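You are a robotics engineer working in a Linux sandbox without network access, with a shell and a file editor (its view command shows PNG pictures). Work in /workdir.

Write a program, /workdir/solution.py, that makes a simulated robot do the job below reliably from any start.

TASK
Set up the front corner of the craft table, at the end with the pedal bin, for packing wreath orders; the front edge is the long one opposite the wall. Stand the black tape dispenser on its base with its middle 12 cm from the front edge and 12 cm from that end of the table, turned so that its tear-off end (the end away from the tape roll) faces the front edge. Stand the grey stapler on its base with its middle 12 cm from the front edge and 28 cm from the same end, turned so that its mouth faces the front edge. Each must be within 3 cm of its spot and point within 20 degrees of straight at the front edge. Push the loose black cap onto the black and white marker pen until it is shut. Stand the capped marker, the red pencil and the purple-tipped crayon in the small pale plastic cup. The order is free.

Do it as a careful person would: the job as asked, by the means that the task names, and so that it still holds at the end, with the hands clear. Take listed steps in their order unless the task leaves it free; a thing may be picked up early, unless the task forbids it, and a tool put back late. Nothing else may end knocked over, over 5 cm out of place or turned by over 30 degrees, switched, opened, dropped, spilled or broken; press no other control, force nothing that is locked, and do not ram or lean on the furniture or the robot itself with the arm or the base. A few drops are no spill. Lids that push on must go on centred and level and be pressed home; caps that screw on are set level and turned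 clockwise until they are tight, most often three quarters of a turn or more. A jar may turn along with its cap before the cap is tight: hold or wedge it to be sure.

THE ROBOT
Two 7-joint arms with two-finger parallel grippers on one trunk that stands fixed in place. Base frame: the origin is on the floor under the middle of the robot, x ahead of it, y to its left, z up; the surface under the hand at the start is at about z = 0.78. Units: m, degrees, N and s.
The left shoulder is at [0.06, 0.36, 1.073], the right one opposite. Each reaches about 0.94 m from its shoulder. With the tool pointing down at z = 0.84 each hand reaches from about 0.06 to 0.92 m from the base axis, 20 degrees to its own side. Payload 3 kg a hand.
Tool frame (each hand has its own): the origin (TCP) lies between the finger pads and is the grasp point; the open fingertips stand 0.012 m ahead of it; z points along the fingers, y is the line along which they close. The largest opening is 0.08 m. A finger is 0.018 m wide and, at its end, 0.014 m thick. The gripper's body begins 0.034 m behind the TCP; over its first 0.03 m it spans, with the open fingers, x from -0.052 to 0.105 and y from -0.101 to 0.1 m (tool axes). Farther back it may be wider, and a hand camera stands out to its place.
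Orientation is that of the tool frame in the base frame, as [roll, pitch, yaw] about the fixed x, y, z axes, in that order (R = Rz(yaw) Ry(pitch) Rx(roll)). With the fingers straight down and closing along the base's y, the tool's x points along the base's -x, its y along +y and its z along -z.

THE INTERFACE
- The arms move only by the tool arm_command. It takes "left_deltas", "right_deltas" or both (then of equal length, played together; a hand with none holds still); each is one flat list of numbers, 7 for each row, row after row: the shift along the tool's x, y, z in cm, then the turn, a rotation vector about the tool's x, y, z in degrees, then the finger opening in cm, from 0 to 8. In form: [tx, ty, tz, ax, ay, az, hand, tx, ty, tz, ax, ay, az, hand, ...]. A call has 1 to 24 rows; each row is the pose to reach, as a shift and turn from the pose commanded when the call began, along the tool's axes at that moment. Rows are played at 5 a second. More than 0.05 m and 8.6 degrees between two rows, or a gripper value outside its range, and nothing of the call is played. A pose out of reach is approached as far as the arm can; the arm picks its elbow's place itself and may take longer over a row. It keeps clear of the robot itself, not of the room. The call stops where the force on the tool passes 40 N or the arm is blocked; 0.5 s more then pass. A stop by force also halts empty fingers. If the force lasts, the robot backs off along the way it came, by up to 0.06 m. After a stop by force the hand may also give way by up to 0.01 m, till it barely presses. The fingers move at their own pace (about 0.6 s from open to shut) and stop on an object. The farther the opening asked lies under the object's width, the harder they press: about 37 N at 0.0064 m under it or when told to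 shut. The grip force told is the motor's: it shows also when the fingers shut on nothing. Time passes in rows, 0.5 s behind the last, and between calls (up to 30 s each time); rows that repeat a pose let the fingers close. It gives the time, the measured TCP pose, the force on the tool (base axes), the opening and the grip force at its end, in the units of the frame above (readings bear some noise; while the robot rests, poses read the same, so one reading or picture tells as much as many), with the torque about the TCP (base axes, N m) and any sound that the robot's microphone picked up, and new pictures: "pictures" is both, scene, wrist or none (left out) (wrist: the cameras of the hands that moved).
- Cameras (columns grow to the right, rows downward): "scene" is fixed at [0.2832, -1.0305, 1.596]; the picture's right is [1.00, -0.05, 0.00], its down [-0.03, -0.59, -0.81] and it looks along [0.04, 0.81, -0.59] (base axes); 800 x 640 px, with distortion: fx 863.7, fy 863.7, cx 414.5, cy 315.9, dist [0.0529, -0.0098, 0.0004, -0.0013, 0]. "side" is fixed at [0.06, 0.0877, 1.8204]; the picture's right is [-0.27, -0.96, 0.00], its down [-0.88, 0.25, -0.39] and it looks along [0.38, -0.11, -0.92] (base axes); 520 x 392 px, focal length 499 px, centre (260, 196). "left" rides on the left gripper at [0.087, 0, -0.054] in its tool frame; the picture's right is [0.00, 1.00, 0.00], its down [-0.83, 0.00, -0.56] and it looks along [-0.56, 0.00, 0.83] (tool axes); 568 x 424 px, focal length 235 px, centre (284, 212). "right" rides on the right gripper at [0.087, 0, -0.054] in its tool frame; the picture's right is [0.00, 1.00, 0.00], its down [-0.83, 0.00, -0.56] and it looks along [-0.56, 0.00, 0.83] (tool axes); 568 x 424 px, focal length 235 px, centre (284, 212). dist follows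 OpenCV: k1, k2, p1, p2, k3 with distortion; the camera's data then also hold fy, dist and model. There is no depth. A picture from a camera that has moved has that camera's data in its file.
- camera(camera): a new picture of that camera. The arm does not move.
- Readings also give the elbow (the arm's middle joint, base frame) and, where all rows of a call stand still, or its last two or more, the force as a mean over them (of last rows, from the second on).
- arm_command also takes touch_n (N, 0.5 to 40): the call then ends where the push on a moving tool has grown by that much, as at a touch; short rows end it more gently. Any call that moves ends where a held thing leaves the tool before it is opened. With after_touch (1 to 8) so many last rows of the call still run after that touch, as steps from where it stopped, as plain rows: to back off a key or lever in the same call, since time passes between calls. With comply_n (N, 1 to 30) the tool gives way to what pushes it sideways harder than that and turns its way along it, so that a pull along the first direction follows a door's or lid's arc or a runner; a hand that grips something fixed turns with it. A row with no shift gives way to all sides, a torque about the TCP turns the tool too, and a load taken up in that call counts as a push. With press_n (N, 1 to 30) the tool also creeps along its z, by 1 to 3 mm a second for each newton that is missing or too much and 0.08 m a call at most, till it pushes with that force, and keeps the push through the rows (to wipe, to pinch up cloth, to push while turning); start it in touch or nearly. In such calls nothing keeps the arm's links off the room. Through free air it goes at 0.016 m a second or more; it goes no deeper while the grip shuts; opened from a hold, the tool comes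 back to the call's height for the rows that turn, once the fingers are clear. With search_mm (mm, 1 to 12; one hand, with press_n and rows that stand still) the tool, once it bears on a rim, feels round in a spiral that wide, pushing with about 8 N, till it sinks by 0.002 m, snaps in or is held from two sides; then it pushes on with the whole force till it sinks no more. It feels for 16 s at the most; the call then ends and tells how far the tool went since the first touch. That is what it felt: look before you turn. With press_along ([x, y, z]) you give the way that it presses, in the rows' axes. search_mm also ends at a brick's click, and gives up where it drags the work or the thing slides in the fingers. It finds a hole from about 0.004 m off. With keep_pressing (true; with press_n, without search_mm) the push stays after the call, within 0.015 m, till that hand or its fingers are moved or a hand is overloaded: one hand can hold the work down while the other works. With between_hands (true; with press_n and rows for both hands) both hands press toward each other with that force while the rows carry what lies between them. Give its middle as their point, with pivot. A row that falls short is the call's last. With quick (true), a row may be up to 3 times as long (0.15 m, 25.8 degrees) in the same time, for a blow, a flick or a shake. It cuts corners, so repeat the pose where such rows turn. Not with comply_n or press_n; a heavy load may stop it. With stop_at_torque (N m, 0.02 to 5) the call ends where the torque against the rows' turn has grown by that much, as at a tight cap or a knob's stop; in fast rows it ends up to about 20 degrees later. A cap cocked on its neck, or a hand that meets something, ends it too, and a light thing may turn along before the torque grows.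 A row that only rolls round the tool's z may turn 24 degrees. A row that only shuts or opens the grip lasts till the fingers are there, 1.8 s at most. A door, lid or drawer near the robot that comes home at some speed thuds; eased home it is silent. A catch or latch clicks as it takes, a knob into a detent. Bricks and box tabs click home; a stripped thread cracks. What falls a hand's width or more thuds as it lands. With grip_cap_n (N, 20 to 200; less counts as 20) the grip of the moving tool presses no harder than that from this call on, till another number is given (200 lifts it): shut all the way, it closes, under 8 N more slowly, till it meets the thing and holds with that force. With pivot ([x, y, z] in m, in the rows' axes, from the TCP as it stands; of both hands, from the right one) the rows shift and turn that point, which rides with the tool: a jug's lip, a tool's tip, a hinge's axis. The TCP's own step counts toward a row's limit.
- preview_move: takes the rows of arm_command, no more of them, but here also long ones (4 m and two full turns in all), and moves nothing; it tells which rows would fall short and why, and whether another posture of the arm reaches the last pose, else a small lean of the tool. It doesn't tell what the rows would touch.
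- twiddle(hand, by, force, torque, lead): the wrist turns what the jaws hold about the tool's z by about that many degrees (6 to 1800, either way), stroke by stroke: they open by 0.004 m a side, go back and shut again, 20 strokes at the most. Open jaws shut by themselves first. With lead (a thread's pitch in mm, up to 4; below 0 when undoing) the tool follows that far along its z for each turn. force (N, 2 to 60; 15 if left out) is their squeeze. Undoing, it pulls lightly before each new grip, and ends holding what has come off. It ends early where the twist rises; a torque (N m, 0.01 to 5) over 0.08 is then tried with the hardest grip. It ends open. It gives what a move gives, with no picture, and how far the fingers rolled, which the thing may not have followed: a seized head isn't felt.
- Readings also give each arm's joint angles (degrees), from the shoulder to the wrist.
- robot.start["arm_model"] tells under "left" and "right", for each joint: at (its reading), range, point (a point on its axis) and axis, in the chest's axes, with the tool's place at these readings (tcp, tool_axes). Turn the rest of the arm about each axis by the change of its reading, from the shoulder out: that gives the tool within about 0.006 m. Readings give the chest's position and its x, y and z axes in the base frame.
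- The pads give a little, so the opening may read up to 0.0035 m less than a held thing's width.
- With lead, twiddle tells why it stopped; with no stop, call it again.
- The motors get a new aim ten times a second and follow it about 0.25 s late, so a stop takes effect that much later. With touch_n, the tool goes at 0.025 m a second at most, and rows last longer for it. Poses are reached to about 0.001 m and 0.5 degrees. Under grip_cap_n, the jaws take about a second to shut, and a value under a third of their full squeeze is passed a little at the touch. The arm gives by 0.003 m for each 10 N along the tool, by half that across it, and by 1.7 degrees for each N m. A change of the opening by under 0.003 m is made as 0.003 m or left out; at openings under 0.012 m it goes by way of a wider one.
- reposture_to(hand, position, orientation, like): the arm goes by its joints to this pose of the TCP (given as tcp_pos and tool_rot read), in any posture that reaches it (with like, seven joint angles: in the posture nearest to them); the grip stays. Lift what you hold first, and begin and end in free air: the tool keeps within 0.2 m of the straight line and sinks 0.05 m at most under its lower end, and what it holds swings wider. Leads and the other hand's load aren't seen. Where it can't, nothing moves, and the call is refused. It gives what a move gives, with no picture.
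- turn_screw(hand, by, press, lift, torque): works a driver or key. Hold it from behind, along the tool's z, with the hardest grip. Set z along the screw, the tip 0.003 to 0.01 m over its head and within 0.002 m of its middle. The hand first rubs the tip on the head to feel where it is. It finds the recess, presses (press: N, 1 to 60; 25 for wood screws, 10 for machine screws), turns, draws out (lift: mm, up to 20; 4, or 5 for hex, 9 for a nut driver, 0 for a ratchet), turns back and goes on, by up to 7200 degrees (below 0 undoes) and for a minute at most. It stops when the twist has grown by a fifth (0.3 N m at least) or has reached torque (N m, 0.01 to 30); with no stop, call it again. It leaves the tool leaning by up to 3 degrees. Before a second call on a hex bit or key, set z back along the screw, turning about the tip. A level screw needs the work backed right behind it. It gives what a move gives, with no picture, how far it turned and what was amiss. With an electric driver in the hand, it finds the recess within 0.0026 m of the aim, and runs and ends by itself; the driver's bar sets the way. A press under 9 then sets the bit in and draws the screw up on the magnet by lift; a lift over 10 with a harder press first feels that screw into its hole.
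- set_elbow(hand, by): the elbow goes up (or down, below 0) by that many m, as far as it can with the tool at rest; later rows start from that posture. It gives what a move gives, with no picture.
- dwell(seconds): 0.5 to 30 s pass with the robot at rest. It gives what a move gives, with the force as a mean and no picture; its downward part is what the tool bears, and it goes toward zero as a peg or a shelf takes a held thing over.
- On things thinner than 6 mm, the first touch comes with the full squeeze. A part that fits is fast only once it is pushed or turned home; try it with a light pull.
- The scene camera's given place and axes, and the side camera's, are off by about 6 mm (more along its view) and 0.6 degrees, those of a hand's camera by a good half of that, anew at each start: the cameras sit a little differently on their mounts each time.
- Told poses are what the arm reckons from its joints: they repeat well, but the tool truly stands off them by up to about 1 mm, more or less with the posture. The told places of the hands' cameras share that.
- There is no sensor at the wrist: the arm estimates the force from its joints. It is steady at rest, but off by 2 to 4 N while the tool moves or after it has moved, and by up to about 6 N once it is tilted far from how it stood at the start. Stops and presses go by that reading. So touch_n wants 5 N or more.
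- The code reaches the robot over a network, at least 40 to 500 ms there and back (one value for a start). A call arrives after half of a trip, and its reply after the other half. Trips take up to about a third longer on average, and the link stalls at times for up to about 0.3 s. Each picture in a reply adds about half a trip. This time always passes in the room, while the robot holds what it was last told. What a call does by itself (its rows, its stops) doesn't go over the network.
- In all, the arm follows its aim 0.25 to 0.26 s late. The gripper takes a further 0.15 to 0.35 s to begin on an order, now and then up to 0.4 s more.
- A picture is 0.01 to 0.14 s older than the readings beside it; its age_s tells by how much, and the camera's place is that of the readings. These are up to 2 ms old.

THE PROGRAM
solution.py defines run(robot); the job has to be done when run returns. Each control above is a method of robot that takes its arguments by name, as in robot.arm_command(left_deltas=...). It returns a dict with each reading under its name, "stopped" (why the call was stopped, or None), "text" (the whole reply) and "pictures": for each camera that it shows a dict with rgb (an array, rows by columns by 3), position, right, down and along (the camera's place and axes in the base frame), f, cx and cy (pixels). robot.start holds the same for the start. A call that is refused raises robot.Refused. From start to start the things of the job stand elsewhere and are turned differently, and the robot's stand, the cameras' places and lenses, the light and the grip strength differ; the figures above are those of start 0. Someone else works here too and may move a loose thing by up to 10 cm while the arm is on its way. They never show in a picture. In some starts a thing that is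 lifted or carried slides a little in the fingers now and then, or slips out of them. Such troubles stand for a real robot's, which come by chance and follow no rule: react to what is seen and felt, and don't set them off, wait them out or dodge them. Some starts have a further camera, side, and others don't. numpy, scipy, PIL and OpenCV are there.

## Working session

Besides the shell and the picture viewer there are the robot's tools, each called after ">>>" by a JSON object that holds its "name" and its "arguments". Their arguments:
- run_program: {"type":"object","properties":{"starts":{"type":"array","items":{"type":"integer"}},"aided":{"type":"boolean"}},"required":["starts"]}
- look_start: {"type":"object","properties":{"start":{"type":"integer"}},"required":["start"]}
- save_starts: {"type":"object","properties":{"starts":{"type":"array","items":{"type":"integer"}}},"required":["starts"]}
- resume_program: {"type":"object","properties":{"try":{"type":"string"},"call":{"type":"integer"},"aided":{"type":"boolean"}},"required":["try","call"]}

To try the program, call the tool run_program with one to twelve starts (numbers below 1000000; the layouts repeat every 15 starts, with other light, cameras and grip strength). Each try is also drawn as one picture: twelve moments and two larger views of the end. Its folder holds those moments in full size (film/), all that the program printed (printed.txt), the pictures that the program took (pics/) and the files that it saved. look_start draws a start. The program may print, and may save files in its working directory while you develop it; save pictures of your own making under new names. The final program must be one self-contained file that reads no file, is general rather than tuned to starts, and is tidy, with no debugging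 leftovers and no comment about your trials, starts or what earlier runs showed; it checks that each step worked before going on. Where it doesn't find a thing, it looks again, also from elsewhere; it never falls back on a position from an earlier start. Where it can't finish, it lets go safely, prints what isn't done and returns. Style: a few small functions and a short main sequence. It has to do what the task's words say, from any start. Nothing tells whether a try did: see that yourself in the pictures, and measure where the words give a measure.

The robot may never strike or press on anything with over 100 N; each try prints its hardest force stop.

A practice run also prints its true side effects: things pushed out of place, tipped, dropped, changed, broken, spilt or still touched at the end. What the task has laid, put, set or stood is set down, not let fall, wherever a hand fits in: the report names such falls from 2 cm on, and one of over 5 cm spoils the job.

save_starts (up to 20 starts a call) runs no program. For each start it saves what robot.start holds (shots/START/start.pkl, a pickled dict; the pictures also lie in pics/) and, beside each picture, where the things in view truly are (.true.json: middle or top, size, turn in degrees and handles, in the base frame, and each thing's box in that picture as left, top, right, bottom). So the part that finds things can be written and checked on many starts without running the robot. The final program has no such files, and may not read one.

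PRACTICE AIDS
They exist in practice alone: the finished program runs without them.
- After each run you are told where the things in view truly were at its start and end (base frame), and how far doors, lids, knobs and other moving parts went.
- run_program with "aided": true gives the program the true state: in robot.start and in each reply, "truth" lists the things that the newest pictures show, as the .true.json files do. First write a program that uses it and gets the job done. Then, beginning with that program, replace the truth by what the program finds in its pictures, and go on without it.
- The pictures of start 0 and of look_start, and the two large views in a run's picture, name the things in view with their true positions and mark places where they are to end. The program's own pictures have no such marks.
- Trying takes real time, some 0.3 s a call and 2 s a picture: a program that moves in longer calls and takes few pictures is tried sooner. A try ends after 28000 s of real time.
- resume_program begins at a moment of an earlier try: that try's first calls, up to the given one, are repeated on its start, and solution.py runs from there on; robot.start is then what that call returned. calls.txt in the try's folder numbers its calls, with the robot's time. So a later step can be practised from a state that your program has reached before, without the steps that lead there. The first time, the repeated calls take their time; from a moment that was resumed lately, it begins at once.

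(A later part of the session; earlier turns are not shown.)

```bash
cd /workdir; wc -l src/*.py; cat build.sh
```

```text
   50 src/00_head.py
   81 src/10_shapes.py
  263 src/20_vision.py
   93 src/30_reach.py
  183 src/40_table.py
  230 src/50_hand.py
  326 src/60_steps.py
   57 src/90_main.py
 1283 total
#!/bin/bash
cd /workdir; cat src/*.py > final.py
if [ "$1" = final ]; then cp final.py solution.py; else cat final.py dev.py $1 > solution.py; fi
python3 -m py_compile solution.py && wc -l final.py
```

```bash
cd /workdir; cat src/00_head.py src/10_shapes.py src/20_vision.py
```

```text
"""Set up the craft table's corner: tape dispenser, stapler, and three pens in the cup."""
from collections import namedtuple
from contextlib import suppress
from copy import copy
from itertools import compress, product
from operator import itemgetter

import cv2
import numpy as np
from scipy.ndimage import map_coordinates, maximum_filter1d
from scipy.spatial import KDTree
from scipy.spatial.transform import Rotation

UP = np.array([0.0, 0.0, 1.0])
CAMERA = np.array([0.0866, 0, -0.0537])         # a hand camera's nominal place and axes in the tool frame
CAMERA_AXES = np.array([[0, 1, 0], [-0.8271, 0, -0.562], [-0.562, 0, 0.8271]])
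FINGERTIPS = 0.0125                             # how far they stand ahead of the TCP
Place = namedtuple('Place', 'origin axis')      # where a shape is: its origin and its +x
first = itemgetter(0)


class Setback(Exception):
    """A step did not work; it may be tried again after a fresh look."""


class NoRoom(Setback):
    """No hand has room and reach for a step."""


def level(degrees):
    """Horizontal unit vector with this azimuth."""
    angle = np.radians(degrees)
    return np.stack([np.cos(angle), np.sin(angle), 0 * angle], -1)


def azimuth(vector):
    return np.degrees(np.arctan2(vector[1], vector[0]))


def wrap(degrees):
    return (degrees + 180) % 360 - 180


def placed(points, place):
    """Points of a shape, moved to a place."""
    x, y, z = place.axis + [1e-9, 0, 0]
    flat = np.hypot(x, y)
    return place.origin + points @ np.array([place.axis, [-y / flat, x / flat, 0], [-z * x / flat, -z * y / flat, flat]])


# ---------------------------------------------------------------- shapes
# A shape is a list of (colour, convex point set), listed from underneath to on top.
# Its +x is its front: the tear-off end, the mouth, the nib, the point, the cap's mouth.

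def turned(*profile):
    """Solid of revolution about x, from (x, radius) pairs in mm."""
    a = np.linspace(0, 2 * np.pi, 24, endpoint=False)
    return np.vstack([np.c_[np.full_like(a, x), r * np.cos(a), r * np.sin(a)] for x, r in profile]) / 1000


def extruded(half_width, *outline, y=0):
    """Prism along y, from (x, z) pairs in mm."""
    return np.array([(x, y + side * half_width, z) for x, z in outline for side in (-1, 1)]) / 1000


def disc(x, z, radius):
    return [(x + radius * np.cos(a), z + radius * np.sin(a)) for a in np.linspace(0, 2 * np.pi, 16, endpoint=False)]


SHAPES = {
    'dispenser': [
        ('black', extruded(28, (-75, 0), (-74, 26), (-64, 36), (-33, 50), (0, 37), (30, 32), (30, 0))),
        ('black', extruded(28, (30, 0), (30, 32), (75, 32), (75, 0))),
        ('black', extruded(28, (48, 32), (57, 55), (71, 55), (75, 48), (75, 32))),
        ('tape', extruded(9.5, *[p for p in disc(-29, 42, 29.5) if p[1] > 50])),
        ('tape', extruded(9.5, (-25, 71.5), (66, 56)))],
    'stapler': [
        ('black', extruded(18.5, (-73, 0), (-73, 9), (73, 9), (73, 0))),
        ('any', extruded(10, (29, 9), (62, 9))),
        ('any', extruded(10, (-40, 22), (66, 33), (66, 42), (-40, 30))),
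        ('black', extruded(12, (-70, 9), (-70, 27), (-39, 29), (-39, 9))),
        ('grey', np.vstack([extruded(17, (-62, 27), (-62, 37), (0, 48), (56, 51), (58, 42)),
                            extruded(10, (-72, 26), (-72, 38), (-55, 45), (0, 55), (45, 57), (67, 53), (69, 43))]))],
    'marker': [
        ('black', turned((50, 1.6), (60, 1.6))),
        ('black', turned((30, 5.4), (50, 5.4))),
        ('white', turned((-60, 7.5), (-58, 9), (-37, 9))),
        ('black', turned((-37, 9), (-6.5, 9))),
        ('white', turned((-6.5, 9), (30, 9)))],
    'cap': [('black', turned((-22.5, 9), (22.5, 9))), ('gloss', turned((-22.5, 9)))],
    'pencil': [
        ('any', turned((73, 3.5), (86, 0.5))),
        ('pink', turned((-86, 3.4), (-77, 3.4))),
        ('metal', turned((-77, 3.7), (-63, 3.7))),
        ('red', turned((-63, 3.7), (73, 3.7)))],
    'crayon': [
        ('purple', turned((-46, 3.8), (-41, 3.8))),
        ('purple', turned((29, 3.7), (46, 1.6))),
        ('white', turned((-41, 4), (29, 4)))],
    'cup': [
        ('pale', turned((0, 23.5), (60, 27.8))),
        ('rim', turned((60, 27.8))),
        ('hollow', turned((60, 25)))],
}
SHAPES['capped marker'] = SHAPES['marker'][2:] + [('black', turned((30, 9), (75, 9)))]
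SHAPES['fallen cap'] = [('gloss', turned((-22.5, 9), (22.5, 9)))]
PENS = ('capped marker', 'crayon', 'pencil')
WIDTH = {name: 2 * max(points[:, 1].max() for _, points in shape) for name, shape in SHAPES.items()}
OPENING = {name: min(0.08, width + 0.024) for name, width in WIDTH.items()}
ENDS = {name: (min(points[:, 0].min() for _, points in shape), max(points[:, 0].max() for _, points in shape))
        for name, shape in SHAPES.items()}
# The gripper's body, its camera and the wrist, in the tool frame.
BODY = [extruded(102, (x, z), (x + 11, z)) for x, z in ((-22, -34), (0, -34), (11, -34), (-33, -60), (22, -60), (-33, -100), (22, -100))]
BODY += [extruded(20, (-52, -39), (-52, -80), (-30, -39)), extruded(28, (70, -38), (105, -38), (105, -78), (30, -50))]
BODY += [turned((-220, 50), (-100, 47))[:, ::-1]]


def fingers(opening):
    """The two fingers in the tool frame."""
    profiles = ([(0, 12), (14, 12), (15, -6), (0, -6)], [(9, -6), (17, -6), (27, -30), (27, -45), (4, -45)])
    return [np.array([(x, side * (500 * opening + y), z) for x in (-9, 9) for y, z in profile]) / 1000
            for profile in profiles for side in (-1, 1)]


def filled(solids, spacing):
    """Points all over some convex point sets, about this far apart."""
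    points = np.vstack([np.linspace(*solid[np.array(np.triu_indices(len(solid)))], 50).reshape(-1, 3) for solid in solids])
    return points[np.unique(np.rint(points / spacing) @ [1, 1e3, 1e6], return_index=True)[1]]


CLOUDS = {name: filled([points for _, points in shape], 0.003) for name, shape in SHAPES.items()}

# Height of a resting shape's origin, and of what shows of it from above.
REST = dict(dispenser=0, stapler=0, marker=0.009, cap=0.0225, pencil=0.0037, crayon=0.004, cup=0)
TOP = dict(dispenser=0.055, stapler=0.045, marker=0.009, cap=0.04, pencil=0.004, crayon=0.004, cup=0.06)
for heights in (REST, TOP):
    heights.update(dict.fromkeys(['capped marker', 'fallen cap'], heights['marker']))
UPRIGHT = dict(cup=UP, cap=-UP)
# The edges of a finger's black pad that the hand's camera sees, in mm; y counts from the pad's face.
PAD_OUTLINE = [(8.1, 0.9, 10.5), (8.1, 9.9, 10.5), (8.1, 10, -3.6), (-11.4, 10, -3.6), (-11.4, 2, -3.6)]


def resting(name, x, y, heading, table_z):
    return Place(np.array([x, y, table_z + REST[name]]), UPRIGHT.get(name, level(heading)))


# ---------------------------------------------------------------- seeing

SURE, LIKELY, EXPECTED = 0.75, 0.62, 0.5      # matches; the last will do where a thing is expected


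def above(value, edge, softness):
    return 0.5 + 0.5 * np.tanh((value - edge) / (2 * softness))


def colour_maps(rgb):
    """How much each pixel looks like each colour, judged against the table's wood in the same picture."""
    logs = np.log(cv2.GaussianBlur(rgb.astype(np.float32), (0, 0), 0.7) + 6)
    light, warm = logs.mean(2), logs[..., 0] - logs[..., 2]
    green = logs[..., 1] - (logs[..., 0] + logs[..., 2]) / 2
    wood = (warm > 0.4) & (abs(green - 0.04) < 0.1) & (light > 3.8)
    if wood.sum() < 500:
        raise Setback('no table in the picture')
    wood &= warm > np.percentile(warm[wood], 85) - 0.15        # the floor's wood is duller
    warm, green = warm - np.median(warm[wood]), green - np.median(green[wood])
    light -= np.median(light[wood])
    wood = ((abs(warm) < 0.2) & (abs(green) < 0.06) & (light > -0.7)).astype(np.float32)
    light -= cv2.GaussianBlur(light * wood, (0, 0), 20) / (cv2.GaussianBlur(wood, (0, 0), 20) + 1e-3)
    plain = above(green, -0.11, 0.02) * above(-green, -0.04, 0.015)
    neutral = above(-warm, 0.25, 0.05) * plain
    black = above(-light - 0.3 * np.minimum(warm, 0), 0.5, 0.08) * above(green, -0.15, 0.03)
    wood = above(warm, -0.17, 0.05) * above(-abs(green), -0.05, 0.012) * (1 - black)
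    return dict(
        black=black, wood=wood, glow=np.clip(0.7 + warm / 2 + light / 4, 0, 1),
        gloss=np.maximum(black, above(-warm, 0.3, 0.05) * plain * above(-light, 0.15, 0.05)),
        flat=np.maximum(wood, plain * above(-warm, 0, 0.05) * (cv2.erode(light, np.ones((5, 5))) < 0.15)),
        void=above(-light, 1.9, 0.1),
        white=neutral * above(light, -0.05, 0.08),
        grey=above(-warm, 0.42, 0.05) * plain * (1 - black),
        metal=above(-warm, 0.15, 0.05) * above(green, -0.13, 0.02),
        tape=above(green, 0.04, 0.012) * above(warm, -0.4, 0.05) * (1 - black),
        red=above(-green, 0.14, 0.035) * above(warm, 0, 0.06) * above(-light, 0.1, 0.07),
        pink=above(-green, 0.06, 0.02) * above(warm, -0.3, 0.06) * above(light, -0.3, 0.07),
        purple=above(-green, 0.1, 0.025) * above(-warm, 0.18, 0.05),
        pale=above(-warm, 0.12, 0.04) * plain * above(light, -0.55, 0.08),
        rim=neutral * above(light - cv2.GaussianBlur(light, (0, 0), 3), 0.04, 0.04),
        hollow=neutral * above(-light, -0.1, 0.08))


def paint(outlines, size, margin):
    """Label picture: 1.. for the convex outlines in order, and the next number for a margin round them."""
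    labels = np.zeros(size, np.uint8)
    for number, outline in enumerate(outlines, 1):
        cv2.fillConvexPoly(labels, cv2.convexHull(np.round(outline * 16).astype(np.int32)), number, shift=4)
    if margin:
        grown = cv2.dilate(labels, cv2.getStructuringElement(cv2.MORPH_ELLIPSE, (2 * margin + 1,) * 2))
        labels[(labels == 0) & (grown > 0)] = len(outlines) + 1
    return labels


def part_weights(shape, areas):
    """Small parts count for more than their area; the margin counts for a third."""
    weights = np.sqrt(areas[:-1]) * [colour != 'any' for colour, _ in shape]
    return np.append(weights / (weights.sum() + 1e-9) * 2 / 3, 1 / 3)


def climb(score, steps, halvings=4, at=0):
    """Pattern search for the best score. Gives it and its arguments."""
    at = at + np.zeros(len(steps))
    best = score(at)
    for size in 0.5 ** np.arange(halvings + 1):
        for _ in range(10):
            before = best
            for move in size * np.vstack([np.diag(steps), -np.diag(steps)]):
                value = score(at + move)
                if value > best:
                    best, at = value, at + move
            if best == before:
                break
    return best, at


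class View:
    """A hand camera's picture, in which shapes are looked for. Its maps run from 0 to 255."""
    ZOOM = 2

    def __init__(self, picture, shift):
        self.origin = picture['position'] + shift
        self.axes = np.array([picture['right'], picture['down'], picture['along']])
        self.focal = picture['f'] * self.ZOOM
        self.centre = np.array([picture['cx'], picture['cy']]) * self.ZOOM - 0.5
        self.maps = {colour: cv2.resize(np.uint8(255 * values), None, fx=self.ZOOM, fy=self.ZOOM)
                     for colour, values in colour_maps(picture['rgb']).items()}
        self.size = self.maps['wood'].shape
        self.shades = cv2.GaussianBlur(np.sqrt(picture['rgb'], dtype=np.float32), (0, 0), 0.6)
        self.clear = np.full(self.size, 255, np.uint8)

    def screened(self, solids):
        """The view without what these convex point sets hide."""
        view = copy(self)
        view.clear = self.clear * ~self.covered(solids, 10)
        return view

    def project(self, points):
        seen = (points - self.origin) @ self.axes.T
        return self.centre + self.focal * seen[..., :2] / np.maximum(seen[..., 2:], 0.01)

    def shows(self, points):
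        return map_coordinates(self.clear, self.project(points)[:, ::-1].T, order=0).mean() > 230

    def covered(self, solids, margin):
        """The pixels that these convex point sets cover, with a margin."""
        return paint([self.project(points) for points in solids], self.size, margin) > 0

    def layers(self, shape):
        """The map that each part of a shape, and last its margin, should light up."""
        own = tuple(sorted({colour for colour, _ in shape} - {'any'}))
        if own not in self.maps:
            self.maps[own] = self.maps['wood'] // 2 + ~np.max([self.maps[colour] for colour in own], 0) // 2
        return [self.maps.get(colour, self.clear) for colour, _ in shape] + [self.maps[own]]

    def match(self, shape, place):
        """From 0 to 1, how well the picture shows this shape at this place. Hidden parts count as doubtful."""
        outlines = [self.project(placed(points, place)) for _, points in shape]
        corners = np.vstack(outlines)
        low, high = np.floor(corners.min(0)).astype(int) - 9, np.ceil(corners.max(0)).astype(int) + 9
        (left, top), (right, bottom) = np.maximum(low, 0), np.minimum(high, self.size[::-1])
        if right <= left or bottom <= top or np.prod(high - low) > 2e6:
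            return 0.0
        labels = paint([outline - low for outline in outlines], (high - low)[::-1], 8)
        areas = np.bincount(labels.ravel(), minlength=len(shape) + 2)[1:]
        window = np.s_[top:bottom, left:right]
        labels = labels[top - low[1]:bottom - low[1], left - low[0]:right - low[0]] * (self.clear[window] > 0)
        gains = [(layer[window][labels == number] / 255 - 0.35).sum() for number, layer in enumerate(self.layers(shape), 1)]
        means = 0.35 + gains / np.maximum(areas, 1)
        return float(np.exp(part_weights(shape, areas) @ np.log(means + 0.1)) - 0.1)

    def tracer(self, shape, place):
        """A function that tells, from 0 to 1, how well the edges that a shape shows at a place fit at places close by."""
        solids = sorted((points for _, points in shape), key=lambda points: np.linalg.norm(placed(points, place) - self.origin, axis=1).min())
        hidden, edges = np.uint8(self.clear == 0), []
        for points in solids:
            pixels = self.project(placed(points, place))
            ring = points[cv2.convexHull(np.float32(pixels), returnPoints=False).ravel()]
            for a, b in zip(ring, np.roll(ring, 1, 0)):
                count = int(np.sqrt(np.linalg.norm(b - a) / 0.001)) + 1
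                spots = a + np.outer(np.arange(0.5, count), b - a) / count
                seen = self.project(placed(np.vstack([a, b, spots]), place))
                free = map_coordinates(hidden, seen[2:, ::-1].T, order=0, cval=1) == 0
                across = (seen[1] - seen[0])[::-1] * [1, -1]
                edges += [(*spot, *across / np.linalg.norm(across)) for spot in spots[free]]
            hidden |= self.covered([placed(points, place)], 0)
        spots, across = np.split(np.reshape(edges, (-1, 5)), [3], 1)

        def score(place, reach):
            pixels = np.float32((self.project(placed(spots, place)) + [reach * across, -reach * across] + 0.5) / self.ZOOM - 0.5)
            steps = np.linalg.norm(np.diff(cv2.remap(self.shades, pixels, None, cv2.INTER_LINEAR), axis=0), axis=2)
            return float(np.mean(steps / (steps + 1.5)))
        return score if edges else lambda *_: 0.0

    def refine(self, shape, place, halvings=4):
        """Slide and turn a shape on the table till it fits best. Gives (match, place)."""
        along = level(azimuth(place.axis))

        def moved(by):
            turn = Rotation.from_rotvec(UP * by[2:].sum())
            return Place(place.origin + by[0] * along + by[1] * np.cross(UP, along), turn.apply(place.axis))
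        steps = [0.004, 0.003] + [0.05] * bool(abs(place.axis[2]) < 0.9)
        best, by = climb(lambda by: self.match(shape, moved(by)), steps, halvings)
        return best, moved(by)

    def plan_view(self, layer, xs, ys, z):
        """A map, from 0 to 1, as it would look from straight above if all lay at height z; rows are x, columns y."""
        pixels = self.project(np.stack(np.broadcast_arrays(xs[:, None], ys, z), -1)).astype(np.float32)
        return cv2.remap(layer, pixels[..., 0], pixels[..., 1], cv2.INTER_LINEAR) / np.float32(255)

    def search(self, name, bounds, table_z, cell=0.002):
        """The few best resting places of a thing within (x0, x1, y0, y1), as (match, place), the best first."""
        shape, reach = SHAPES[name], int((np.abs(np.vstack([p for _, p in SHAPES[name]])).max() + 0.012) / cell)
        xs, ys = (np.arange(low - reach * cell, high + reach * cell, cell) for low, high in np.reshape(bounds, (2, 2)))
        plans = [self.plan_view(layer & self.clear, xs, ys, table_z + TOP[name]) for layer in self.layers(shape)]
        headings = [0] if name in UPRIGHT else np.arange(0, 360, 5 if name == 'pencil' else 10)
        votes = []
        for heading in headings:
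            outlines = [placed(p, resting(name, 0, 0, heading, 0))[:, 1::-1] / cell + reach for _, p in shape]
            labels = paint(outlines, (2 * reach + 1,) * 2, 3)
            areas = np.bincount(labels.ravel(), minlength=len(shape) + 2)[1:]
            votes.append(sum(weight * np.log(0.1 + cv2.matchTemplate(plan, np.float32((labels == number) / area), cv2.TM_CCORR).clip(0))
                             for number, (plan, weight, area) in enumerate(zip(plans, part_weights(shape, areas), areas), 1) if weight))
        best, turn = np.max(votes, 0), np.argmax(votes, 0)
        found = []
        for _ in range(6):
            i, j = np.unravel_index(best.argmax(), best.shape)
            for flip in (0,) if name in UPRIGHT else (0, 180):
                guess = resting(name, xs[i + reach], ys[j + reach], headings[turn[i, j]] + flip, table_z)
                found.append(self.refine(shape, guess, 2))
            cv2.circle(best, (int(j), int(i)), 20, -9, -1)
        return sorted(found, key=first, reverse=True)


def camera_shift(pictures, opening):
    """How far a hand's camera sits off its nominal place (tool frame), judged by the outline of the finger pads."""
    light = np.median([np.log(picture['rgb'].mean(2) + 6) for picture in pictures], 0)
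    light = cv2.GaussianBlur(light, (0, 0), 0.8)
    outline = np.array(PAD_OUTLINE) / 1000 + [0, opening / 2, 0]
    line = np.vstack([np.linspace(a, b, 12)[2:-2] for a, b in zip(outline, outline[1:])])
    ahead = np.repeat(np.diff(outline, axis=0), 8, 0) / 100
    line, ahead = np.vstack([line, line * [1, -1, 1]]), np.vstack([ahead, ahead * [-1, 1, -1]])

    def pixels(points):
        seen = (points - CAMERA) @ CAMERA_AXES.T
        return pictures[0]['f'] * seen[..., 1::-1] / seen[..., 2:] + [pictures[0]['cy'] - 0.5, pictures[0]['cx'] - 0.5]
    outward = (pixels(line + ahead) - pixels(line))[:, ::-1] * [-1, 1]
    outward /= np.linalg.norm(outward, axis=1, keepdims=True)
    best = np.zeros(3)
    for step, gap in ((0.0015, 2.5), (0.0005, 1.5), (0.0001, 1)):
        shifts = best + step * np.array(list(product(range(-8, 9), repeat=3)))
        outside, inside = (map_coordinates(light, (pixels(line - shifts[:, None]) + way * gap * outward).T, order=1)
                           for way in (1, -1))
        best = shifts[np.tanh(2 * (outside - inside)).mean(0).argmax()]
    return best


def find_corner(views, table_z, cell=0.003):
    """The table's front corner at the bin's end (the right one, facing the wall), with the way to the wall as axis."""
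    xs, ys = np.arange(0, 1.1, cell), np.arange(-0.9, 0.4, cell)
    rises, seen = 0, 0.5
    for view in views:
        mask, glow, wood = (view.plan_view(layer, xs, ys, table_z)
                            for layer in (view.clear, view.maps['glow'], view.maps['wood']))
        mask = cv2.erode(mask, np.ones((5, 5)))
        rises += mask * [np.tanh(20 * np.gradient(glow, axis=axis)) * np.roll(wood, -2, axis) for axis in (0, 1)]
        seen += mask

    def edge(axis, heading, cells):
        ray = np.zeros((2 * cells + 1,) * 2, np.float32)
        cv2.line(ray, (cells, cells), np.rint(cells + cells * level(heading)[1::-1]).astype(int), 1)
        return cv2.filter2D(rises[axis] / seen, -1, ray / ray.sum(), borderType=cv2.BORDER_CONSTANT).clip(0)
    found = []
    for heading in np.arange(-20.0, 21):
        strength = (edge(0, heading + 90, 120) ** 2 * edge(1, heading, 120) * edge(1, heading, 12)) ** 0.25
        i, j = np.unravel_index(strength.argmax(), strength.shape)
        found.append((strength[i, j], xs[i], ys[j], heading))
    strength, x, y, heading = max(found)
    return strength, Place(np.array([x, y, table_z]), level(heading))


def carve(views, known, xs, ys, table_z):
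    """Heights that other things may have: as high as no view sees the table or the mat through that point."""
    votes = [view.clear * np.where((view.maps['flat'] > 127) | view.covered(known, 14), *np.float32([-9, 1])) for view in views]
    heights = np.zeros((len(xs), len(ys)), np.float32)
    for height in np.arange(0.01, 0.095, 0.01):
        heights[sum(view.plan_view(vote, xs, ys, table_z + height) for view, vote in zip(views, votes)) > 1.5] = height
    return cv2.morphologyEx(heights, cv2.MORPH_OPEN, np.ones((7, 7)))
```

```bash
cd /workdir; cat src/30_reach.py src/40_table.py
```

```text
# ---------------------------------------------------------------- reaching
# A pose is (x, y, z, yaw, pitch). At pitch 0 the fingers point down and the camera stands on the
# side that yaw points to; a positive pitch tips the fingers toward that side.

def tool_axes(poses):
    """Rotation matrices of poses: their columns are the tool's x, y and z."""
    yaw, pitch = np.moveaxis(np.radians(np.asarray(poses, float)[..., 3:]), -1, 0)
    c, s, cp, sp = np.cos(yaw), np.sin(yaw), np.cos(pitch), np.sin(pitch)
    return np.stack([np.stack(axis, -1) for axis in
                     ([cp * c, cp * s, sp], [s, -c, 0 * c], [sp * c, sp * s, -cp])], -1)


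def pose_with(point, target, yaw, pitch):
    """The pose that brings a point of the tool frame to a target."""
    return np.array([*(target - tool_axes([0, 0, 0, yaw, pitch]) @ point), yaw, pitch])


def view_pose(target, yaw, tilt, distance):
    """The pose from which the camera looks at a target, tilted from the vertical toward yaw."""
    return pose_with(CAMERA + distance * CAMERA_AXES[2], target, yaw, tilt + 34.2)


def shifted(pose, by):
    return pose + [*by, 0, 0]


def steps_along(way):
    """Poses along a way that lie no farther apart than the arm's rows may."""
    way = np.array(way)
    way[:, 3] = np.unwrap(way[:, 3], period=360)
    strides = np.diff(way, axis=0)
    lengths = np.maximum(np.linalg.norm(strides[:, :3], axis=1) / 0.035, np.linalg.norm(strides[:, 3:], axis=1) / 7)
    gone = np.cumsum([0, *lengths + 1e-9])
    at = np.linspace(0, gone[-1], int(np.ceil(gone[-1])) + 1)[1:]
    return np.stack([np.interp(at, gone, values) for values in way.T], 1)


class Arm:
    """An arm's kinematics."""

    def __init__(self, start, name):
        model, chest = start['arm_model'][name], np.array(start['chest position'])
        self.side = 1 if name == 'left' else -1
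        self.at, self.axes, self.tool = np.array(model['at']), np.array(model['axis']), np.transpose(model['tool_axes'])
        self.points, self.tcp = chest + model['point'], chest + model['tcp']
        self.low, self.high = np.transpose(model['range'])

    def forward(self, joints):
        """Tool positions, tool axes and Jacobians for rows of joint angles."""
        turn, shift, axes, points = np.eye(3)[None].repeat(len(joints), 0), 0, [], []
        for axis, point, angle in zip(self.axes, self.points, np.radians(joints - self.at).T):
            axes.append(turn @ axis)
            points.append(turn @ point + shift)
            turn = turn @ Rotation.from_rotvec(np.outer(angle, axis)).as_matrix()
            shift = points[-1] - turn @ point
        tcp, axes = turn @ self.tcp + shift, np.stack(axes, 1)
        jacobian = np.concatenate([np.cross(axes, tcp[:, None] - np.stack(points, 1)), 0.3 * axes], 2)
        return tcp, turn @ self.tool, jacobian.transpose(0, 2, 1)

    def polar(self, poses):
        """Poses as (radius, bearing, z, roll, pitch) about the shoulder, the roll within the wrist's range."""
        x, y = (poses[..., :2] - self.points[0, :2]).T
        bearing = np.degrees(np.arctan2(y, x))
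        middle = 180 - self.side * np.maximum(45 - abs(poses[..., 4]), 0)
        return np.stack([np.hypot(x, y), bearing, poses[..., 2],
                         middle + wrap(poses[..., 3] - bearing - middle), poses[..., 4]], -1)

    def sweep(self, start, end):
        """Poses along the way that swings round the shoulder from one pose to another."""
        radius, bearing, z, roll, pitch = np.linspace(self.polar(start), self.polar(end), 30).T
        return np.c_[self.points[0, :2] + radius[:, None] * level(bearing)[..., :2], z, bearing + roll, pitch]

    def solve(self, poses):
        """Joint angles for poses, and the degrees that they keep from the limits (negative: out of reach)."""
        _, bearing, _, roll, _ = self.polar(poses).T
        joints = np.tile([0.0, 10, 0, 130, 0, 40, 0], (len(poses), 1))
        joints[:, 0], joints[:, 6] = -self.side * bearing, self.side * (roll - 180)
        for step in range(60):
            aims = poses * [1, 1, 1, 1, min(1, step / 20)]
            tcp, axes, jacobian = self.forward(joints)
            twist = Rotation.from_matrix(tool_axes(aims) @ axes.transpose(0, 2, 1)).as_rotvec()
            error = np.hstack([aims[:, :3] - tcp, 0.3 * twist])
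            ease = -0.3 * ((2 * joints - self.low - self.high) / (self.high - self.low)) ** 7
            ease[:, 2] -= 0.002 * joints[:, 2]
            transposed = jacobian.transpose(0, 2, 1)
            change = np.degrees(ease + (transposed @ np.linalg.solve(
                jacobian @ transposed + 1e-4 * np.eye(6), error[..., None] - jacobian @ ease[..., None]))[..., 0])
            joints = np.clip(joints + change / np.maximum(1, abs(change).max(1, keepdims=True) / 12), self.low, self.high)
        room = np.minimum(joints - self.low, self.high - joints)
        room[:, 3] = np.minimum(joints[:, 3] - 35, 3 * (self.high[3] - joints[:, 3]))
        return joints, np.where(np.linalg.norm(error, axis=1) < 0.003, room.min(1), -99)


# ---------------------------------------------------------------- the table

CELL = 0.002
XS, YS = np.arange(0, 1.2, CELL), np.arange(-0.9, 0.9, CELL)
SPOTS = dict(dispenser=(0.12, 0.12), stapler=(0.12, 0.28))      # from the front edge, from the bin's end
CAPS, ALIKE_ENDS = ('cap', 'fallen cap'), ('stapler', 'fallen cap')
SEEN_IN_CUP = {'capped marker': 0.43, 'crayon': 0.6, 'pencil': 0.4}     # the least matches
CUP_FLOOR, CUP_RIM = (0.003, 0.0205), (0.06, 0.025)             # height and inner radius


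def cells(points):
    return tuple(np.rint((points[..., k] - axis[0]) / CELL).astype(int).clip(0, len(axis) - 1)
                 for k, axis in enumerate((XS, YS)))


def in_cup(name, cup, foot, rim, end):
    """A pen on its end (0 or 1) in the cup; foot and rim tell where it is at these levels, 1 being at the wall."""
    low, high = (cup.origin + [*(np.array(at) / max(1, np.hypot(*at)) * (radius - WIDTH[name] / 2)), height]
                 for at, (height, radius) in ((foot, CUP_FLOOR), (rim, CUP_RIM)))
    axis = (high - low) / np.linalg.norm(high - low) * (-1) ** end
    return Place(low - ENDS[name][end] * axis, axis)


def over_rim(name, cup, place):
    """What stands out of the cup of a pen's shape. A standing crayon's sleeve takes on the colours round it."""
    cut, sign = (cup.origin[2] + CUP_RIM[0] - place.origin[2]) / place.axis[2], np.sign(place.axis[2])
    return [('any' if (name, colour) == ('crayon', 'white') else colour,
             np.c_[sign * np.maximum(sign * points[:, 0], sign * cut), points[:, 1:]])
            for colour, points in SHAPES[name] if (sign * (points[:, 0] - cut)).max() > 0.003]


def showing(name, place, views):
    """The three nearest views that show a thing's place."""
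    views = sorted(views, key=lambda view: np.linalg.norm(view.origin - place.origin))
    return [view for view in views if view.shows(placed(CLOUDS[name], place))][:3] or views[:1]


def agreement(name, place, views):
    """How well a thing matches at about this place in two views."""
    fits = [view.refine(SHAPES[name], place, 1) for view in showing(name, place, views)]
    return np.mean(sorted(match * (np.linalg.norm(at.origin - place.origin) < 0.015) for match, at in fits)[-2:])


class Table:
    """What is known of the table and of the things on it."""

    def __init__(self):
        self.z, self.corner, self.places, self.shut, self.seen_in_cup = 0.78, None, {}, False, set()
        self.clutter = np.zeros((len(XS), len(YS)), np.float32)

    def spot(self, inward, along):
        return placed(np.array([inward, along, 0]), self.corner)

    def pens_in_cup(self):
        return [name for name in PENS if name in self.places and abs(self.places[name].axis[2]) > 0.5]

    def solids(self, without=()):
        return [placed(points, place) for name, place in self.places.items() if name not in without
                for _, points in SHAPES[name]]

    def lift(self, points, margin, without=(), floor=-0.003):
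        """How far each set of points must rise to keep a margin from the things and to stay over the floor."""
        heights = self.clutter.copy()
        for name in set(self.places) - set(without):
            cloud = placed(CLOUDS[name], self.places[name])
            np.maximum.at(heights, cells(cloud), cloud[:, 2] - self.z)
        size = 2 * round(margin / CELL) + 1
        heights = cv2.dilate(heights, cv2.getStructuringElement(cv2.MORPH_ELLIPSE, (size, size)))[cells(points)]
        return (self.z + np.where(heights > 0, np.maximum(heights + margin, floor), floor) - points[..., 2]).max(-1)

    def clears(self, points, margin, without=()):
        return self.lift(points, margin, without) < 0

    def off_edges(self, points):
        """How far points lie inside the front edge and the bin's end."""
        return ((points[..., :3] - self.corner.origin) @ np.transpose([self.corner.axis, np.cross(UP, self.corner.axis)])).min(-1)

    def search(self, name, views, near=None):
        """The best (match, place) of a thing that rests on the table, anywhere or within 13 cm of a place."""
        found = []
        for view in views:
            middle, reach = (near.origin[:2], 0.13) if near else (view.origin[:2], np.array([0.25, 0.42]))
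            low, high = np.maximum(middle - reach, self.corner.origin[:2]), middle + reach
            if (high - low).min() > 0.01:
                found += view.search(name, np.transpose([low, high]), self.z)
        places = [place for _, place in sorted(found, key=first, reverse=True)]
        free = self.clears(np.reshape([[*place.origin[:2], self.z] for place in places], (-1, 1, 3)), 0.008, [name])
        found = [(agreement(name, place, views) + 0.04 * bool(near and near.axis @ place.axis > 0 and name in ALIKE_ENDS), place)
                 for place in list(compress(places, free))[:8]]
        return max(found, key=first, default=(0, None))

    def find(self, name, views):
        """Look for a thing where it was, then round there. Tells whether it was seen."""
        before = self.places[name]
        before = before._replace(origin=np.array([*before.origin[:2], self.z + REST[name]]))
        match, place = max((view.refine(SHAPES[name], before) for view in views), key=first)
        if match < SURE:
            elsewhere = self.search(name, views, before)
            if elsewhere[0] > match + 0.12:
                match, place = elsewhere
        moved = np.linalg.norm(place.origin - before.origin) > 0.012
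        if match < (EXPECTED if not moved else SURE if name in CAPS else LIKELY):
            return False
        for pen in self.pens_in_cup() if name == 'cup' else ():
            self.places[pen] = self.places[pen]._replace(origin=self.places[pen].origin + place.origin - before.origin)
        self.places[name] = place
        return True

    def confirm(self, name, view):
        if not self.find(name, [view]):
            raise Setback(f'the {name} is not where it was')

    def find_in_cup(self, name, views):
        """Look for a pen in the cup; two views must agree. Tells whether it was seen there."""
        cup = self.places['cup']

        def match(at, end):
            place = in_cup(name, cup, at[:2], at[2:], end)
            matches = sorted(view.match(over_rim(name, cup, place), place) for view in views)
            return (matches[-2] + np.mean(matches)) / 2
        guesses = [(np.r_[level(foot)[:2], size * level(rim)[:2]], end)
                   for foot, rim, size, end in product(range(0, 360, 40), range(0, 360, 15), (0.4, 0.75, 1), (0, 1))]
        guess, end = max(guesses, key=lambda entry: match(*entry))
        best, by = climb(lambda by: match(guess + by, end), [0.3, 0.3, 0.15, 0.15], 2)
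        if best >= SEEN_IN_CUP[name]:
            self.places[name] = in_cup(name, cup, *np.split(guess + by, 2), end)
            self.seen_in_cup.add(name)
        return best >= SEEN_IN_CUP[name]

    def locate(self, views):
        strength, corner = find_corner(views, self.z)
        if strength < 0.3:
            raise Setback("the table's corner is not to be seen")
        self.corner = corner

    def discover(self, names, views, least):
        """Look all over the table, between the known things, for a thing that has one of these shapes."""
        views, found = [view.screened(self.solids(names)) for view in views], []
        for name in names:
            match, place = self.search(name, views)
            if match >= least:
                found.append((np.mean([view.match(SHAPES[name], place) for view in showing(name, place, views)]), name, place))
        if found:
            _, name, place = max(found)
            self.places[name] = place

    def take_stock(self, views):
        """Find the things in views of the whole table. A pen counts as in the cup until it is seen elsewhere."""
        self.clutter[:] = 0
        for name in [name for name in self.places if name not in self.pens_in_cup()]:
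            if name in CAPS or not self.find(name, views):
                del self.places[name]
        for name in ('dispenser', 'stapler', 'cup', 'capped marker' if self.shut else 'marker', 'pencil', 'crayon'):
            if name not in self.places or name in self.pens_in_cup():
                self.discover([name], views, SURE if name in self.seen_in_cup else LIKELY)
        if not self.shut:
            self.discover(CAPS, views, SURE)
        self.seen_in_cup &= set(self.pens_in_cup())
        self.clutter = carve(views, self.solids(), XS, YS, self.z)

    def goal(self, name):
        return Place(self.spot(*SPOTS[name]), -self.corner.axis)

    def is_done(self, name):
        if name in SPOTS and name in self.places:
            place, goal = self.places[name], self.goal(name)
            return np.linalg.norm(place.origin - goal.origin) < 0.018 and place.axis @ goal.axis > np.cos(np.radians(12))
        return name in self.pens_in_cup()

    def things_at(self, name, place):
        """The other things that a thing would touch at this place."""
        tree = KDTree(placed(CLOUDS[name], place))
        return [other for other, at in self.places.items() if other != name and tree.query(placed(CLOUDS[other], at))[0].min() < 0.008]

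    def free_places(self, name, headings):
        """Places in the table's front part with room for a thing."""
        places = [resting(name, *self.spot(inward, along)[:2], heading, self.z) for inward, along, heading
                  in product(np.arange(0.1, 0.35, 0.04), np.arange(0.2, 0.8, 0.05), headings)
                  if inward > 0.3 or along > 0.38]
        free = self.clears(np.array([placed(CLOUDS[name][::5], place) for place in places]), 0.03, [name])
        return [place for place, room in zip(places, free) if room]
```

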